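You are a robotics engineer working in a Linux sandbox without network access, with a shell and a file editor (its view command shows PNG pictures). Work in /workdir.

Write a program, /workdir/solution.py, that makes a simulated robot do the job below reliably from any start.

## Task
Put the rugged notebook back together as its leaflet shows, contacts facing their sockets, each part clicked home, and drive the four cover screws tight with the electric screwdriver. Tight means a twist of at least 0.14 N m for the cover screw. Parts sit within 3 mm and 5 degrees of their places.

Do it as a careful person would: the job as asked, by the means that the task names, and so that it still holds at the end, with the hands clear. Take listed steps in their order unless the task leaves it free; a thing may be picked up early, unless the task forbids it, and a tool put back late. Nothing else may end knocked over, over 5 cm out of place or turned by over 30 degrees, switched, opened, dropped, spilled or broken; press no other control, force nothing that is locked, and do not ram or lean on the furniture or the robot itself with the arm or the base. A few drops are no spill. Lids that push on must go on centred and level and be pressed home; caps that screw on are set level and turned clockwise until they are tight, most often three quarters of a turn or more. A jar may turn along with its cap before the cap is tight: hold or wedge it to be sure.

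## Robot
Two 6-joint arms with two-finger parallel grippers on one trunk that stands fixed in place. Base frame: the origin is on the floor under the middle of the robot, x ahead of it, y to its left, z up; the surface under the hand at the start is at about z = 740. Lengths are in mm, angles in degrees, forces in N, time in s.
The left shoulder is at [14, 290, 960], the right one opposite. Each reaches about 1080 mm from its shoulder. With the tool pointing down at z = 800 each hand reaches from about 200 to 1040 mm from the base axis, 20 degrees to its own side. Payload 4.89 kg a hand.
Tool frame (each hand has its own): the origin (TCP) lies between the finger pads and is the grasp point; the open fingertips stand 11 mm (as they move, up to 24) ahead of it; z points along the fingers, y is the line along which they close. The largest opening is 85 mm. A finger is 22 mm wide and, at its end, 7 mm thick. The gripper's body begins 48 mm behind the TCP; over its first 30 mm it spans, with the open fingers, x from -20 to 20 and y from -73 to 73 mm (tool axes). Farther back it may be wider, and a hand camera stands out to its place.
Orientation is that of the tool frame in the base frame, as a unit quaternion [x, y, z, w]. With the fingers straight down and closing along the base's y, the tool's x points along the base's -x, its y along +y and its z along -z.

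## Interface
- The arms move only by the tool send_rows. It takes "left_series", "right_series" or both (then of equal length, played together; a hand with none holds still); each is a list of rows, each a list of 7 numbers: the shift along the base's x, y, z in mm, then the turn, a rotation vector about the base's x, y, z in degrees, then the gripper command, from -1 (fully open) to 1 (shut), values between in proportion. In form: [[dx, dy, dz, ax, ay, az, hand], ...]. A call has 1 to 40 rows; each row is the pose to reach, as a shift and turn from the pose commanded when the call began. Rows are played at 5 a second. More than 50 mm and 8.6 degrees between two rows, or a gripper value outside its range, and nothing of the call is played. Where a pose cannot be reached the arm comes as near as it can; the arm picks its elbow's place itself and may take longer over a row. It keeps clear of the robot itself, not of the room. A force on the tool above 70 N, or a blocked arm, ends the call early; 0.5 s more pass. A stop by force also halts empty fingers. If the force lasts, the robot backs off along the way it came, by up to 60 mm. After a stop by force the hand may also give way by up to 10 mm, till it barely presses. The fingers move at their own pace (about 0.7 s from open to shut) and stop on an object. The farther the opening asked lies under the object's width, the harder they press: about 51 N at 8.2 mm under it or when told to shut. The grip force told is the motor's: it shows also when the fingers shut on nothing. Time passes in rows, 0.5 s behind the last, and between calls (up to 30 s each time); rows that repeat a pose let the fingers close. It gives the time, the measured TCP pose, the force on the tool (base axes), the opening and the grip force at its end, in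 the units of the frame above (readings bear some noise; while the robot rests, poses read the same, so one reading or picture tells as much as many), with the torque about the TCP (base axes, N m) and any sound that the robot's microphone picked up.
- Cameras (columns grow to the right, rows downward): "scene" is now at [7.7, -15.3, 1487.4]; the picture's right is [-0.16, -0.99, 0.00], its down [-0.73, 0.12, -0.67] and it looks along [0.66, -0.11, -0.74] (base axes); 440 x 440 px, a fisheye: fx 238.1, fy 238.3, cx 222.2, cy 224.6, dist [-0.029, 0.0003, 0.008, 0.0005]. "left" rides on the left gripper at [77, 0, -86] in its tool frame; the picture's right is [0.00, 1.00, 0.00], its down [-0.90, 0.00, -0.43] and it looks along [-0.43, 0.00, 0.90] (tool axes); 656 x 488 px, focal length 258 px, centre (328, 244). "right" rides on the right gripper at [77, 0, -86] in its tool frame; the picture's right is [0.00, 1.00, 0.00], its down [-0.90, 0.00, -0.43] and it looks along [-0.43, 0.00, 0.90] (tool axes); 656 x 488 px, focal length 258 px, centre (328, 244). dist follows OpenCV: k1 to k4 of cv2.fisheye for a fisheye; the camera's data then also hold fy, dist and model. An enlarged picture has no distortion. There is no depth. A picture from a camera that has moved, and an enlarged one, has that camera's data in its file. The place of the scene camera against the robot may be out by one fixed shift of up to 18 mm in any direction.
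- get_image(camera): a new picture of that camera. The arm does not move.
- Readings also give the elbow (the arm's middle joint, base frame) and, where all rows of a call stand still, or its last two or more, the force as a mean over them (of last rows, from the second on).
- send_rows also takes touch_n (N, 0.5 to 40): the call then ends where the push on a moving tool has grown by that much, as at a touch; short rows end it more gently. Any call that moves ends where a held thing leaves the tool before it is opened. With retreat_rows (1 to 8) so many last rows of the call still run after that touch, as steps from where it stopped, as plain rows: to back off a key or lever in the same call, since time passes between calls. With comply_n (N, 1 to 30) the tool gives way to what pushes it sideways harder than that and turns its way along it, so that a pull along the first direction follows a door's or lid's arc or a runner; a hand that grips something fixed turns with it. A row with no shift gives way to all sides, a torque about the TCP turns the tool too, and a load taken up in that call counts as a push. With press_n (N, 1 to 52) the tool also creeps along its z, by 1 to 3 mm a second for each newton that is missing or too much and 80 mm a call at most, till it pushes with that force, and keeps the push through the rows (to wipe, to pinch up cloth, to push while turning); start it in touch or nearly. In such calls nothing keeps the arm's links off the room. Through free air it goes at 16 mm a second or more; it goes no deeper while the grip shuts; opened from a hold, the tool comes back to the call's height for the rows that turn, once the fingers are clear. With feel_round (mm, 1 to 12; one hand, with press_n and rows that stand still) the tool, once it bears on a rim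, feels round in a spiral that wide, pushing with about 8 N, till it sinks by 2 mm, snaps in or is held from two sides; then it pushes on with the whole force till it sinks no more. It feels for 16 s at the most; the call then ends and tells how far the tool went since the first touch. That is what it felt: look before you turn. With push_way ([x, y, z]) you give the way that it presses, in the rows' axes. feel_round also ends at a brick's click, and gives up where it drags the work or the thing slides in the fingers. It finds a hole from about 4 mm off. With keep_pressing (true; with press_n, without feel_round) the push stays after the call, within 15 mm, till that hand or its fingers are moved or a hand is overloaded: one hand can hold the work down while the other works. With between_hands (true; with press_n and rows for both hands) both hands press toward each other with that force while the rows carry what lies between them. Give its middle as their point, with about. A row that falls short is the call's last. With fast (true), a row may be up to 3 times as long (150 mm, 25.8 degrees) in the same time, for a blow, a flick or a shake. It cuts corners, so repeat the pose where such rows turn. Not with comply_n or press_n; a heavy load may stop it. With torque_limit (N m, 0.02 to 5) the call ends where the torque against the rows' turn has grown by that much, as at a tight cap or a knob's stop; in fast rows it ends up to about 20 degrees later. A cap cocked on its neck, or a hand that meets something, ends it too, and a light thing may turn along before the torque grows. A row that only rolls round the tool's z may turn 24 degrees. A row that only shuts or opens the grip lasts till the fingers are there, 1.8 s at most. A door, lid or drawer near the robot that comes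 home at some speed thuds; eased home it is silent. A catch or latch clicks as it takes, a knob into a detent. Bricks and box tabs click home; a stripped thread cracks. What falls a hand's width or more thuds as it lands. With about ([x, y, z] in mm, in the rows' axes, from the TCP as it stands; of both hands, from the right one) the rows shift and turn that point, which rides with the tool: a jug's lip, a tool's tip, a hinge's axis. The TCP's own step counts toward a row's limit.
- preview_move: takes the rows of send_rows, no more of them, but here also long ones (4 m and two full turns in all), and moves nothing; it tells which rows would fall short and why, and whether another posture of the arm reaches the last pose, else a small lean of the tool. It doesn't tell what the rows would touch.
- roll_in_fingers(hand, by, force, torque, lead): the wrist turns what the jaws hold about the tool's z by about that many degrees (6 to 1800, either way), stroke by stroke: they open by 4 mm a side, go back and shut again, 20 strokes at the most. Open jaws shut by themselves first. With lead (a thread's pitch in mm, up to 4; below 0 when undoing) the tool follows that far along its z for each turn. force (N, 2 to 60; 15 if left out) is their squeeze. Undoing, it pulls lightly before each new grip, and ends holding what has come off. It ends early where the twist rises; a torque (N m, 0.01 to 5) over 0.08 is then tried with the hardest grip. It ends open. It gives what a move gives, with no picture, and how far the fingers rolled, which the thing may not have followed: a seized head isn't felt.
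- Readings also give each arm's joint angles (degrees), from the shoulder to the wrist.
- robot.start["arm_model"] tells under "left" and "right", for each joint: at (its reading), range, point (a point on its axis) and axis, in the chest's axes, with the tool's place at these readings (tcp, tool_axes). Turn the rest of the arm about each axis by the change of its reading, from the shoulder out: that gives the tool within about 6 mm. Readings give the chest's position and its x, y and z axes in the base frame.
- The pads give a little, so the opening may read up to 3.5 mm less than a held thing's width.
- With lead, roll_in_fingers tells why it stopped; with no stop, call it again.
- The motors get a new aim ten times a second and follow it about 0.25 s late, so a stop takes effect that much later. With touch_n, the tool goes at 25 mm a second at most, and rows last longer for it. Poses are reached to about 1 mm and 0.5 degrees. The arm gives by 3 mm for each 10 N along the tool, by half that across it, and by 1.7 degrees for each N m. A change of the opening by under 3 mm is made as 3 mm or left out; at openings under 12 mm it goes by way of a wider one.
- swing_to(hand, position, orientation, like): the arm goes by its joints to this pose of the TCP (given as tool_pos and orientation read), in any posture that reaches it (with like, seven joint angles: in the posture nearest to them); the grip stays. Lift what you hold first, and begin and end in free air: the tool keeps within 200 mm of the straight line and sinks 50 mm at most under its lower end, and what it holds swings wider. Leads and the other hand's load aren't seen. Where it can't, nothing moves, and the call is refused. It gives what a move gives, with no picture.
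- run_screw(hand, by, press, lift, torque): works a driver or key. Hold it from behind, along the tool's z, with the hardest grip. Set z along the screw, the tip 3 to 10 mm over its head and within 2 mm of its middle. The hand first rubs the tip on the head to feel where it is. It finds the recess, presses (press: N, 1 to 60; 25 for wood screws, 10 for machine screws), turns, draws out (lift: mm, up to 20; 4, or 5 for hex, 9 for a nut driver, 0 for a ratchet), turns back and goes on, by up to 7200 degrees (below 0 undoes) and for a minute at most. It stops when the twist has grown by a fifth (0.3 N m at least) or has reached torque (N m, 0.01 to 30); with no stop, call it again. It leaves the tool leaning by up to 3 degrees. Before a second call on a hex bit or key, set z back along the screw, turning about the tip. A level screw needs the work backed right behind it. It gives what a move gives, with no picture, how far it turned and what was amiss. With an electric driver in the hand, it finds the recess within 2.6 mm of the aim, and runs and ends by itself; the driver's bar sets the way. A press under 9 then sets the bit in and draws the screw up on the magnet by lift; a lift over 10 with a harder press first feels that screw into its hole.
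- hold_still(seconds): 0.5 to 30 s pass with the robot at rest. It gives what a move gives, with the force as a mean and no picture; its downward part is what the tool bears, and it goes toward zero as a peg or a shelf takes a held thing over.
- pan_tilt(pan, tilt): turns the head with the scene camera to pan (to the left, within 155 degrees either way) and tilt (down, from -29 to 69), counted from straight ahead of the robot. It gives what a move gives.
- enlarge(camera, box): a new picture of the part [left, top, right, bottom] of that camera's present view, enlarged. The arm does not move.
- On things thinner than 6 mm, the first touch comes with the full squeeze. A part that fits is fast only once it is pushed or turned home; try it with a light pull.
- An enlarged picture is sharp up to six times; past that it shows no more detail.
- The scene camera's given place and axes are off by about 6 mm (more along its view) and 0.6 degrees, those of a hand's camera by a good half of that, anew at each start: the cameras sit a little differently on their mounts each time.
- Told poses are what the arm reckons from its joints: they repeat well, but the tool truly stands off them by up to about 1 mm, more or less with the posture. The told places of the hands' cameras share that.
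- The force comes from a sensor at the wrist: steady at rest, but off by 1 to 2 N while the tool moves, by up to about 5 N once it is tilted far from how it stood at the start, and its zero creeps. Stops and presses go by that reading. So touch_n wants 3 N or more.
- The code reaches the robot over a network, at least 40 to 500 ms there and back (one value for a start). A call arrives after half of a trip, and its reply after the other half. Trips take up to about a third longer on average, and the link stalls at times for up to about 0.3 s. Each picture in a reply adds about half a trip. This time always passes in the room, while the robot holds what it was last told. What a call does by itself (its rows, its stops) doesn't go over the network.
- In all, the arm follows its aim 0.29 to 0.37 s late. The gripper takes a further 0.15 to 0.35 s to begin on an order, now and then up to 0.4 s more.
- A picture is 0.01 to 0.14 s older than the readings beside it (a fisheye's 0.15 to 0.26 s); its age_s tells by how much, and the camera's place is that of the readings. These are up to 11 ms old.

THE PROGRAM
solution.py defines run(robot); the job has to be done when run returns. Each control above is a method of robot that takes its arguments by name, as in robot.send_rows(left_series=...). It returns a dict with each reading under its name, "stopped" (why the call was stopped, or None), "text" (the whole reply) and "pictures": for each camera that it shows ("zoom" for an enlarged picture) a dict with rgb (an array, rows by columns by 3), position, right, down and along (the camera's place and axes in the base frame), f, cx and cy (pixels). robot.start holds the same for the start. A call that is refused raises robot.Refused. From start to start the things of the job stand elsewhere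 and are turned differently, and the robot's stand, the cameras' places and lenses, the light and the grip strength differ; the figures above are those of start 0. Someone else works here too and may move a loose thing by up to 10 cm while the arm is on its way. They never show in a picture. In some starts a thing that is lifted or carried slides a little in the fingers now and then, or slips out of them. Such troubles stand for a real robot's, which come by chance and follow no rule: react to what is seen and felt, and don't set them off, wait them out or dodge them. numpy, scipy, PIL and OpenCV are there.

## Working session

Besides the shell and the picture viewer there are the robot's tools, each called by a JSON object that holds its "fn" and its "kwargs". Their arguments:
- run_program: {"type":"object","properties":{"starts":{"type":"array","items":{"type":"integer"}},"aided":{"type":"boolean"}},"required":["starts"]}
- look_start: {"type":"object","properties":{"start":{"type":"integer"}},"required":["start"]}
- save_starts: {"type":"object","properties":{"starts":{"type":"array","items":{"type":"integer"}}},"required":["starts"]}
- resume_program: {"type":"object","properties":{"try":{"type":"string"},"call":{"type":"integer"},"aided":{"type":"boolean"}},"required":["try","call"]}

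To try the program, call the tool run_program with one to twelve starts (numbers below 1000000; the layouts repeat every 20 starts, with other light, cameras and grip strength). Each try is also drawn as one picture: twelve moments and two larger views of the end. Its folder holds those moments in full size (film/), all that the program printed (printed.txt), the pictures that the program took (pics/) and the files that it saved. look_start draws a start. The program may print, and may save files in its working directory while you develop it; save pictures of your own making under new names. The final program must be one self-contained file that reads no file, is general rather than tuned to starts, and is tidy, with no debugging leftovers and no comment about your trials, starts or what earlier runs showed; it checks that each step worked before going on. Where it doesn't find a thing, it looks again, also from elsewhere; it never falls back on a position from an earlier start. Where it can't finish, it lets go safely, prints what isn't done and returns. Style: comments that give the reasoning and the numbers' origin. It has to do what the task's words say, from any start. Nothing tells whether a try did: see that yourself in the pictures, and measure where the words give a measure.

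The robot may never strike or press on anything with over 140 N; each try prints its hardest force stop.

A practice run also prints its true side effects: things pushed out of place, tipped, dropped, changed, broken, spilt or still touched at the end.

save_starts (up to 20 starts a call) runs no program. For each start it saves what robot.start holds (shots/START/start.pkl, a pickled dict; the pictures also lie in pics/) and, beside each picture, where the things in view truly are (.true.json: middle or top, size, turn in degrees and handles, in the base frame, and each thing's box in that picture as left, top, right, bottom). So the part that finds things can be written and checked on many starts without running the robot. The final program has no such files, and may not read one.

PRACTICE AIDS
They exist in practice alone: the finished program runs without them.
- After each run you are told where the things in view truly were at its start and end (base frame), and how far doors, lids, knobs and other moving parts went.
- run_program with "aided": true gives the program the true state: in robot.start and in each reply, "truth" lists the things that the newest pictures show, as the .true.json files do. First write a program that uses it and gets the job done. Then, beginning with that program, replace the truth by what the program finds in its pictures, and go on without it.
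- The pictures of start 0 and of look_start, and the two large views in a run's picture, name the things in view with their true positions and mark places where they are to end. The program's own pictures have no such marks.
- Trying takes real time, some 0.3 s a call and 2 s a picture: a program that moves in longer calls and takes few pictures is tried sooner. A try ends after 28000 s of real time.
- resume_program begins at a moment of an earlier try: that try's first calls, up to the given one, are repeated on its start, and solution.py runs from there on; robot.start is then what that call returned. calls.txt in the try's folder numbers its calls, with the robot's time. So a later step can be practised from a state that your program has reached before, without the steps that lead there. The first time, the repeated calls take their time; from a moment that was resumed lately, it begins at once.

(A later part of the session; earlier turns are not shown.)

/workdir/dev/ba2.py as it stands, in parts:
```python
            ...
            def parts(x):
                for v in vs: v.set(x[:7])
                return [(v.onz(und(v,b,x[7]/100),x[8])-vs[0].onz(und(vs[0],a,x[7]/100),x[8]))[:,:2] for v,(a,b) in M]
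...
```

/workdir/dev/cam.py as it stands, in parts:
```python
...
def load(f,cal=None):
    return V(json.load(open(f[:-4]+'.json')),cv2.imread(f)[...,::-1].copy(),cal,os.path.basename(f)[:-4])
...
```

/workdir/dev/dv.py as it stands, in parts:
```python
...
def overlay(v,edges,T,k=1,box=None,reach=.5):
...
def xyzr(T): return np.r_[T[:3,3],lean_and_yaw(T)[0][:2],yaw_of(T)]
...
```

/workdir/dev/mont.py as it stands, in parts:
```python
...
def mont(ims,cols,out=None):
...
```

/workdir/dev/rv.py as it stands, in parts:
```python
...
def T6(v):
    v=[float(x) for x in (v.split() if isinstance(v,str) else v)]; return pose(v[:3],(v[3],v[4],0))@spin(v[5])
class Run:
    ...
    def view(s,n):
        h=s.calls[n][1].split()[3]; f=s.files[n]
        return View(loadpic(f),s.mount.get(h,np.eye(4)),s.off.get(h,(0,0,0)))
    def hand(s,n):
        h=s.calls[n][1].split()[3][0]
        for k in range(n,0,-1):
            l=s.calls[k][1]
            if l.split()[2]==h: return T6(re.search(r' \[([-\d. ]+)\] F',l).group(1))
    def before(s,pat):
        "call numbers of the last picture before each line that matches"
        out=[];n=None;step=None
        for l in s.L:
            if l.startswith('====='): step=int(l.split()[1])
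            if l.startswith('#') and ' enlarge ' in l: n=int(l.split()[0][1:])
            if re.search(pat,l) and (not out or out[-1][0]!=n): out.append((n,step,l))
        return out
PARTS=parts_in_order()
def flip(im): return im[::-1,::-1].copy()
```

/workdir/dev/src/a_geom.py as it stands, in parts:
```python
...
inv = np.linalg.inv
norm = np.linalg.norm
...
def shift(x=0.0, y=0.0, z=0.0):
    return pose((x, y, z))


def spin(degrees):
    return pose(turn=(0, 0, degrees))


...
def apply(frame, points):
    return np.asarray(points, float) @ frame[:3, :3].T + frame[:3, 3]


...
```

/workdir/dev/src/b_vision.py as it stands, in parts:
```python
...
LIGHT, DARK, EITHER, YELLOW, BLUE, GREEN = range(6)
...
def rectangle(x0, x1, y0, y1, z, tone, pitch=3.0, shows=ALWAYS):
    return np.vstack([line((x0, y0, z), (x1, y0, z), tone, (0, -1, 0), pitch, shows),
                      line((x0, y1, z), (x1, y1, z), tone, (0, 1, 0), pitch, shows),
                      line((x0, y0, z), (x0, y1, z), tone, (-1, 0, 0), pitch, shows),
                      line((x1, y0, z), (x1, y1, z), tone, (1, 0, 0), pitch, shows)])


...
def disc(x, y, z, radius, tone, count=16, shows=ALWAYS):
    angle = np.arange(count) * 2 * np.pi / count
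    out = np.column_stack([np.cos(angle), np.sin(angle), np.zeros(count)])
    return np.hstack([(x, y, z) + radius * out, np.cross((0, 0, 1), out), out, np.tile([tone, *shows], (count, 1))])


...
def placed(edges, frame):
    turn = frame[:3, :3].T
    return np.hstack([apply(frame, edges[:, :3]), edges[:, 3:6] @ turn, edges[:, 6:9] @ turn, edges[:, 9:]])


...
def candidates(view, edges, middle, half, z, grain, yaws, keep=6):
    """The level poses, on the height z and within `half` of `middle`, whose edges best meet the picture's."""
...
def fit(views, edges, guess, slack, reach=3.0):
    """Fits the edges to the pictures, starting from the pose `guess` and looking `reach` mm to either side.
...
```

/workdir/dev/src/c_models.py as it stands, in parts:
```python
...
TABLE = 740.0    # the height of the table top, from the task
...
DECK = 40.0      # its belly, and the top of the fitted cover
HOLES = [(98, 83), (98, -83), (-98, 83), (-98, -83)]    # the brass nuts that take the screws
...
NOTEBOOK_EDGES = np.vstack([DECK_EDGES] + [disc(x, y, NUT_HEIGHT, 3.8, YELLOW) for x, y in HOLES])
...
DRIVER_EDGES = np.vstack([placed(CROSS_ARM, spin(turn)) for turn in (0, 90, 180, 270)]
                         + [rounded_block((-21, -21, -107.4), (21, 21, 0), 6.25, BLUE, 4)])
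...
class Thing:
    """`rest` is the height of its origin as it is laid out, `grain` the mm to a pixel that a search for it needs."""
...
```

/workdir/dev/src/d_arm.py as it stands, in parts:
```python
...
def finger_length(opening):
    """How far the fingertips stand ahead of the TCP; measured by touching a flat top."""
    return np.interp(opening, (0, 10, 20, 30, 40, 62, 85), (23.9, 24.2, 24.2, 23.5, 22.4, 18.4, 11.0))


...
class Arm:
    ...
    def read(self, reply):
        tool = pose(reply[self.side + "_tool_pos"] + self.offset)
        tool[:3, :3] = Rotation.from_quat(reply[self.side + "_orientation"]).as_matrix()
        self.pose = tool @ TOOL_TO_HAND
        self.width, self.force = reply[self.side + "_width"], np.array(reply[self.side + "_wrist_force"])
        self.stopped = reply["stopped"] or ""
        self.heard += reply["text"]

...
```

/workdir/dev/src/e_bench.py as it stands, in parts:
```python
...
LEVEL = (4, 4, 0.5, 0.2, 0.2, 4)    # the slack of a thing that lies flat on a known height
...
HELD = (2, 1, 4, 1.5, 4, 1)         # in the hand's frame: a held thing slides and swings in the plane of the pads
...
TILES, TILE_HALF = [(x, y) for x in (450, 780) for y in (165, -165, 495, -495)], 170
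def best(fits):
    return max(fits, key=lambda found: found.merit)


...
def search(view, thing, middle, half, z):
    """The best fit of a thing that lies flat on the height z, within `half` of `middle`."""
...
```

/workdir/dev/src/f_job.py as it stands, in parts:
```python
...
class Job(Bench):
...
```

View /tmp/m.png

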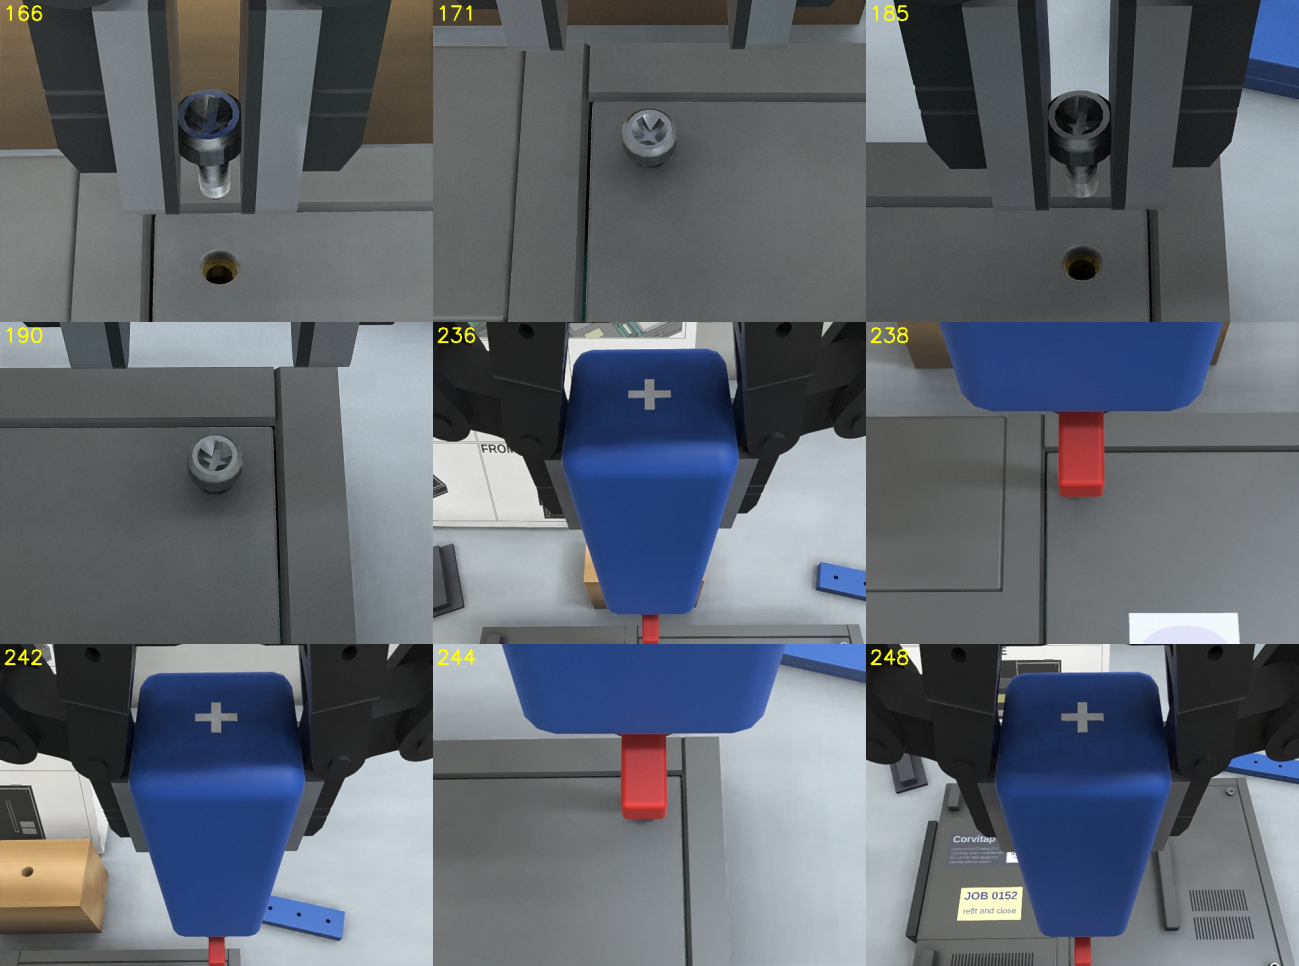

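```bash
cd /workdir; cat > /tmp/a.py <<'E'
exec(open('/workdir/dev/rv.py').read())
HOLE=disc(0,0,0,3.1,DARK); 
def head(t,r=4.45,z=0): return disc(0,0,z,r,t,24)
BEZ=rectangle(-64,64,63,73,22.3,DARK,4)
def clear(edges,eye,width):
    p=edges[:,:3]; L=finger_length(width); hid=np.zeros(len(p),bool)
    for x in (-12,0,12):
        share=(x-eye[0])/np.maximum(p[:,0]-eye[0],1e-3); q=eye+share[:,None]*(p-eye); up=q[:,2]+L; side=np.abs(q[:,1])-width/2
        hid|=(share<1.02)&(up>-1)&(side>-1)&(side<16+0.5*up)
    return edges[~hid]
for s in (0,4,7,9,12,14,16,18):
    r=Run(f'031_start{s}'); out=[]; step=0; k=0
    for i,l in enumerate(r.L):
        if l.startswith('====='): step=int(l.split()[1]); k=0
        if 6<=step<=9 and ' enlarge ' in l and ' scene ' not in l:
            k+=1; n=int(l.split()[0][1:]); nxt=r.L[i+1]
            if nxt.startswith(('#','=====')) and k>=3:
                v=r.view(n); H=r.N@shift(*HOLES[step-6],DECK)
                a=fit([v],HOLE,H,(1.5,1.5,.1,.01,.01,.01),2.5)
                b=fit([v],head(EITHER),H@shift(z=8),(1,1,.5,.01,.01,.01),1.5); c=fit([v],head(LIGHT),H@shift(z=8),(1,1,.5,.01,.01,.01),1.5)
                out.append(f"{'after' if nxt[0]=='=' else 'hover'} {a.score:.2f}/{b.score:.2f}/{c.score:.2f} {np.round((a.position-H[:3,3])[:2] if nxt[0]=='#' else c.position-H[:3,3],1)}")
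    print(s,' | '.join(out))
    g=[]
    for n,step,l in r.before('true_grip (left|right)'):
        if step>5 and step<10: continue
        v=r.view(n); hand=r.hand(n); grip=T6(re.search(r'-> \[(.*)\]',l).group(1))
        th=PARTS[step-1] if step<6 else None; e=th.edges if th else DRIVER_EDGES; w=th.width if th else 42.2
        e=placed(e,inv(grip)); eye=apply(inv(hand),v.camera[:3,3]); e2=clear(e,eye,w)
        a=fit([v],e,hand,HELD); b=fit([v],e2,hand,HELD); c=fit([v],e2,hand@shift(12),HELD)
        g.append(f'{step}:{a.score:.2f}>{b.score:.2f}({c.score:.2f}) {norm(a.position-b.position):.1f}')
    print('   ',' '.join(g[:6]))
    n=[n for n,st,l in r.before('fit check_seated') if st==4][0]; seat=r.N@PARTS[3].seat
    f=fit([r.view(n)],BEZ,seat,(2,2,.5,.2,.2,2)); print('    bezel',round(f.score,2),xyzr(inv(seat)@f.pose))
    nb=Thing('n',NOTEBOOK_EDGES,TABLE,3); o=[]
    for n,st,l in r.before('fit check_notebook')[:5]:
        v=r.view(n); a=fit([v],NOTEBOOK_EDGES,r.N,(.5,.5,.1,.02,.02,.1),1.5); b=search(v,nb,r.N[:3,3],110,TABLE)
        o.append(f'{a.merit:.2f}/{b.merit:.2f}{np.round(xyzr(inv(r.N)@b.pose)[[0,1,5]],1)}')
    print('    nb',*o)
E
python3 /tmp/a.py
```

```text
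0 
    1:0.89>0.89(0.60) 0.0 2:0.60>0.71(0.45) 0.6 3:0.88>0.87(0.59) 0.0 4:0.76>0.88(0.47) 0.1 5:0.58>0.89(0.20) 0.0 5:0.59>0.87(0.26) 0.0
    bezel 0.0 [ 0.  0.  0.  0.  0. -0.]
    nb 0.57/0.61[0.4 0.1 0.3] 0.49/0.49[-0.1  0.8  0.2] 0.52/0.57[   0.7   -0.1 -179.8] 0.00/0.19[-15.3 105.9  -0. ] 0.28/0.37[ -0.6 -13.2  -0.2]
4 hover 1.00/0.33/0.17 [ 0.2 -0.1] | after 0.56/0.96/0.96 [-0.   0.2  7.9] | hover 1.00/0.25/0.25 [ 0.7 -0.1] | after 0.50/0.88/0.88 [-0.2  0.1  7.8] | hover 1.00/0.21/0.08 [-0.  0.] | after 0.56/0.96/0.83 [-0.5  0.2  7.8] | hover 0.94/0.17/0.08 [ 0.  -0.1] | after 0.50/0.83/0.79 [-0.3  0.   7.8]
    1:0.86>0.92(0.55) 0.0 2:0.59>0.90(0.53) 0.3 3:0.90>0.90(0.49) 0.0 4:0.70>0.81(0.37) 0.2 5:0.64>0.88(0.32) 0.2 10:0.93>0.94(0.93) 0.0
    bezel 0.53 [ 0.12 -0.49  0.05  0.02 -0.01  0.37]
    nb 0.56/0.59[-0.   0.1  0. ] 0.40/0.55[   0.    0. -180.] 0.56/0.57[  0.3   0.1 180. ] 0.00/0.19[-18.8 108.7  -0.6] 0.35/0.39[-0.6  0.5 -0.5]
7 hover 1.00/0.29/0.25 [ 0.6 -0.4] | after 0.44/0.92/0.92 [ 0.4 -0.5  7.9] | hover 1.00/0.33/0.29 [ 0.  -0.2] | after 0.62/0.88/0.88 [-0.3 -0.1  7.8] | hover 1.00/0.17/0.08 [0.9 0.5] | after 0.44/1.00/0.83 [0.3 0.7 7.9] | hover 1.00/0.17/0.08 [0.1 0.6] | after 0.56/0.96/0.79 [-0.2  0.8  7.8]
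    1:0.87>0.93(0.60) 0.0 2:0.60>0.86(0.59) 0.1 3:0.75>0.76(0.48) 0.0 4:0.76>0.88(0.44) 0.4 5:0.65>0.93(0.36) 0.1 10:0.88>0.89(0.57) 0.0
    bezel 0.5 [ 0.24 -0.12  0.01  0.01 -0.    0.06]
    nb 0.63/0.63[0.3 0.5 0.1] 0.42/0.56[  -0.5    0.3 -179.9] 0.46/0.57[ 0.2 -0.2  0.1] 0.00/0.19[-13.7 107.6   0.3] 0.39/0.39[ 0.4  0.4 -0. ]
9 hover 1.00/0.33/0.42 [-0.1 -0.1] | after 0.56/0.96/0.96 [-0.5  0.4  7.8] | hover 0.88/0.29/0.29 [ 0.4 -0.1] | after 0.50/0.96/0.96 [0.1 0.4 7.9] | hover 0.94/0.17/0.08 [-0.  -0.6] | after 0.50/0.88/0.88 [-0.5  0.1  7.7] | hover 0.88/0.21/0.08 [ 0.  -0.3] | after 0.56/0.88/0.83 [-0.7  0.   7.7]
    1:0.84>0.91(0.61) 0.0 2:0.62>0.85(0.60) 0.2 3:0.72>0.73(0.43) 0.0 4:0.68>0.80(0.40) 0.1 5:0.60>0.87(0.29) 0.2 10:0.93>0.93(0.20) 0.0
    bezel 0.51 [-0.38 -0.73  0.04  0.02 -0.    0.66]
    nb 0.57/0.57[0.2 0.6 0.3] 0.45/0.55[  -0.1    0.2 -179.7] 0.61/0.60[ 0.1 -0.1  0.3] 0.00/0.19[-18.3 105.2  -0.6] 0.38/0.41[ 0.4 -0.3 -0.1]
12 hover 0.94/0.29/0.21 [ 0.8 -0.2] | after 0.56/0.92/0.92 [ 0.4 -0.2  7.9] | hover 0.94/0.33/0.29 [-0.3 -0.5] | after 0.56/0.88/0.88 [-0.7 -0.3  7.8] | hover 0.94/0.25/0.21 [0.4 0.8] | after 0.56/0.83/0.83 [0.2 0.7 7.8] | hover 0.81/0.38/0.29 [-0.6  1.1] | after 0.56/0.79/0.79 [-0.9  0.7  7.7]
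    1:0.87>0.90(0.63) 0.0 2:0.59>0.93(0.60) 0.1 3:0.94>0.94(0.56) 0.0 4:0.66>0.76(0.36) 0.2 5:0.56>0.88(0.29) 0.1 10:0.92>0.93(0.93) 0.0
    bezel 0.47 [ 0.04 -0.64  0.04  0.02  0.   -0.92]
    nb 0.57/0.63[-0.1  0.  -0.4] 0.44/0.57[ -0.1   0.1 179.7] 0.62/0.62[ 0.3  0.2 -0.4] 0.00/0.20[-16.2 105.5  -0.1] 0.39/0.40[-0.5 -0.4  0. ]
14 hover 1.00/0.29/0.25 [ 1.  -0.5] | after 0.44/0.96/0.96 [ 0.2 -0.4  7.9] | hover 0.94/0.25/0.29 [ 0.2 -0.7] | after 0.50/0.83/0.83 [-0.1 -0.4  7.8] | hover 0.88/0.25/0.17 [0.9 0.7] | after 0.44/0.92/0.79 [ 0.2 -0.   7.9] | hover 0.94/0.12/0.08 [ 0.  -0.1] | after 0.44/0.88/0.79 [-0.1  0.   7.8]
    1:0.89>0.90(0.64) 0.0 2:0.65>0.94(0.61) 0.3 3:0.81>0.82(0.52) 0.0 4:0.76>0.91(0.49) 0.2 5:0.60>0.88(0.29) 0.1 10:0.93>0.94(0.94) 0.0
    bezel 0.46 [-0.36 -0.52  0.04  0.02  0.   -0.62]
    nb 0.64/0.63[ 0.5  0.5 -0. ] 0.47/0.59[ -0.1   0.2 180. ] 0.50/0.51[ 0.2  0.2 -0. ] 0.00/0.17[-11.2 104.5   0.8] 0.38/0.40[-0.2 -0.5 -0.1]
16 
    1:0.89>0.93(0.65) 0.0 2:0.50>0.63(0.41) 0.2 3:0.73>0.75(0.49) 0.0 4:0.76>0.89(0.46) 0.4 5:0.49>0.73(0.24) 0.4 5:0.50>0.76(0.25) 0.4
    bezel 0.26 [-0.01 -2.53 -0.05  0.    0.   -0.36]
    nb 0.63/0.63[-0.4  0.1 -0.3] 0.46/0.48[-0.6 -0.4 -0.3] 0.42/0.49[-0.2  0.1 -0.2] 0.00/0.18[ 77.9 110.2   1.4] 0.24/0.36[ -0.2 -11.5   0. ]
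18 hover 0.94/0.33/0.25 [0.4 0.3] | after 0.56/0.96/0.83 [-0.1 -0.2  7.9] | hover 0.94/0.29/0.29 [-0.1 -0.3] | after 0.56/0.92/0.92 [-0.5 -0.1  7.8] | hover 1.00/0.29/0.12 [0.2 0.4] | after 0.56/1.00/0.79 [-0.3  0.1  7.8] | hover 1.00/0.21/0.21 [-0.3  0.5] | after 0.50/0.92/0.79 [-0.4 -0.2  7.8]
    1:0.87>0.89(0.58) 0.0 2:0.65>0.86(0.56) 0.2 3:0.78>0.80(0.48) 0.0 4:0.74>0.86(0.38) 0.1 5:0.61>0.92(0.30) 0.1 10:0.93>0.93(0.40) 0.1
    bezel 0.53 [-0.37 -0.31  0.05  0.02 -0.   -0.36]
    nb 0.50/0.51[-0.1  0.3 -0. ] 0.41/0.55[  -0.6    0.4 -179.9] 0.59/0.60[ 0.1 -0.3  0. ] 0.00/0.19[-14.8 107.6   0.1] 0.40/0.41[ 0.1  0.6 -0.1]
```

```bash
cd /workdir; cat > /tmp/a.py <<'E'
exec(open('/workdir/dev/rv.py').read())
BEZ=rectangle(-64,64,63,73,22.3,DARK,4); ims=[]
for s in (7,12):
    r=Run(f'031_start{s}')
    n=[n for n,st,l in r.before('fit check_seated') if st==4][0]; seat=r.N@PARTS[3].seat
    v=r.view(n); ims.append(flip(overlay(v,BEZ,seat)))
mont(ims,2,'/tmp/m.png')
# survey scores
def srch(view,thing,middle,half,z,slack):
    step = np.degrees(1.6 * thing.grain / thing.radius)
    guesses = candidates(view, thing.outline, middle, half, z, thing.grain, np.arange(-180, 180, step), 4)
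    found = best(fit([view], thing.edges, guess, slack, 2 * thing.grain) for guess in guesses)
    return best([found, fit([view], thing.edges, found.pose @ spin(180), slack, 2 * thing.grain)])
class R: start=pickle.load(open('/workdir/shots/0/start.pkl','rb'))
J=Job(R)
for s in (0,3,4,5,7,9,12,14,16,18):
    r=Run(f'031_start{s}'); vs=[r.view(n) for n in range(5,13)]; o=[]
    for th in (J.notebook,J.driver,J.stand,J.parts[3]):
        for slack in (LEVEL,(4,4,8,.5,.5,4)):
            f=sorted([srch(v,th,t,TILE_HALF,th.rest,slack) for v,t in zip(vs,TILES)],key=lambda f:-f.merit)
            f2=[g for g in f if norm(g.position[:2]-f[0].position[:2])>25][0]
            o.append(f'{f[0].merit:.2f}/{f2.merit:.2f}'+(f'{f[0].position[:2].astype(int)}' if slack is LEVEL else f'{(f[0].position-(0,0,th.rest)).astype(int)} |'))
    print(s,*o)
E
python3 /tmp/a.py
```

```text
0 0.73/0.39[ 709 -178] 0.98/0.41[ 690 -177   20] | 0.61/0.25[ 913 -169] 0.73/0.26[ 889 -164   13] | 0.87/0.53[ 879 -417] 0.87/0.59[ 890 -423   -9] | 0.58/0.54[705 203] 0.98/0.49[688 197  16] |
3 0.60/0.29[ 510 -125] 0.97/0.31[ 493 -125   22] | 0.54/0.26[716 -75] 0.81/0.24[692 -73  17] | 0.88/0.59[ 714 -308] 0.90/0.63[ 719 -311   -5] | 0.63/0.45[527 250] 0.92/0.54[511 241  22] |
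4 0.72/0.30[710 -87] 0.99/0.32[692 -88  18] | 0.57/0.26[919 -43] 0.82/0.24[894 -42  14] | 0.87/0.52[ 897 -240] 0.87/0.56[ 904 -242   -6] | 0.80/0.44[734 255] 0.90/0.48[717 248  17] |
5 0.67/0.30[663  22] 1.00/0.33[643  18  22] | 0.58/0.28[875  51] 0.83/0.27[846  49  18] | 0.86/0.54[925 -87] 0.87/0.57[930 -87  -3] | 0.81/0.45[676 386] 0.91/0.51[657 373  21] |
7 0.91/0.29[501  21] 0.99/0.30[504  22  -6] | 0.57/0.26[680 110] 0.65/0.28[683 110  -2] | 0.62/0.57[ 668 -129] 0.68/0.62[ 676 -131   -8] | 0.93/0.43[505 409] 0.92/0.47[508 411  -3] |
9 0.90/0.29[487 -84] 1.00/0.29[483 -84   5] | 0.84/0.19[ 680 -139] 0.85/0.20[ 676 -138    4] | 0.68/0.51[ 668 -305] 0.68/0.54[ 667 -305    2] | 0.88/0.47[503 297] 0.88/0.51[502 296   2] |
12 1.00/0.35[690 -89] 1.00/0.34[691 -89  -1] | 0.93/0.22[ 907 -100] 0.94/0.28[ 911 -101   -2] | 0.84/0.53[ 941 -248] 0.94/0.56[ 955 -252  -12] | 0.88/0.46[704 265] 0.88/0.49[705 266  -1] |
14 0.77/0.29[596  14] 1.00/0.28[583  11  15] | 0.56/0.26[788 -17] 0.68/0.36[771 -17  12] | 0.69/0.53[ 799 -193] 0.73/0.55[ 794 -193    5] | 0.83/0.50[610 386] 0.91/0.52[599 378  13] |
16 0.88/0.26[644  17] 1.00/0.28[639  16   5] | 0.78/0.27[857 -21] 0.78/0.25[853 -21   4] | 0.82/0.53[ 824 -183] 0.83/0.54[ 825 -184    0] | 0.92/0.49[659 351] 0.91/0.51[653 347   7] |
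18 0.87/0.34[ 702 -184] 0.99/0.35[ 697 -184    6] | 0.64/0.26[ 941 -225] 0.65/0.25[ 936 -224    3] | 0.61/0.54[ 891 -382] 0.61/0.58[ 887 -381    3] | 0.91/0.42[721 150] 0.92/0.47[715 148   6] |
```

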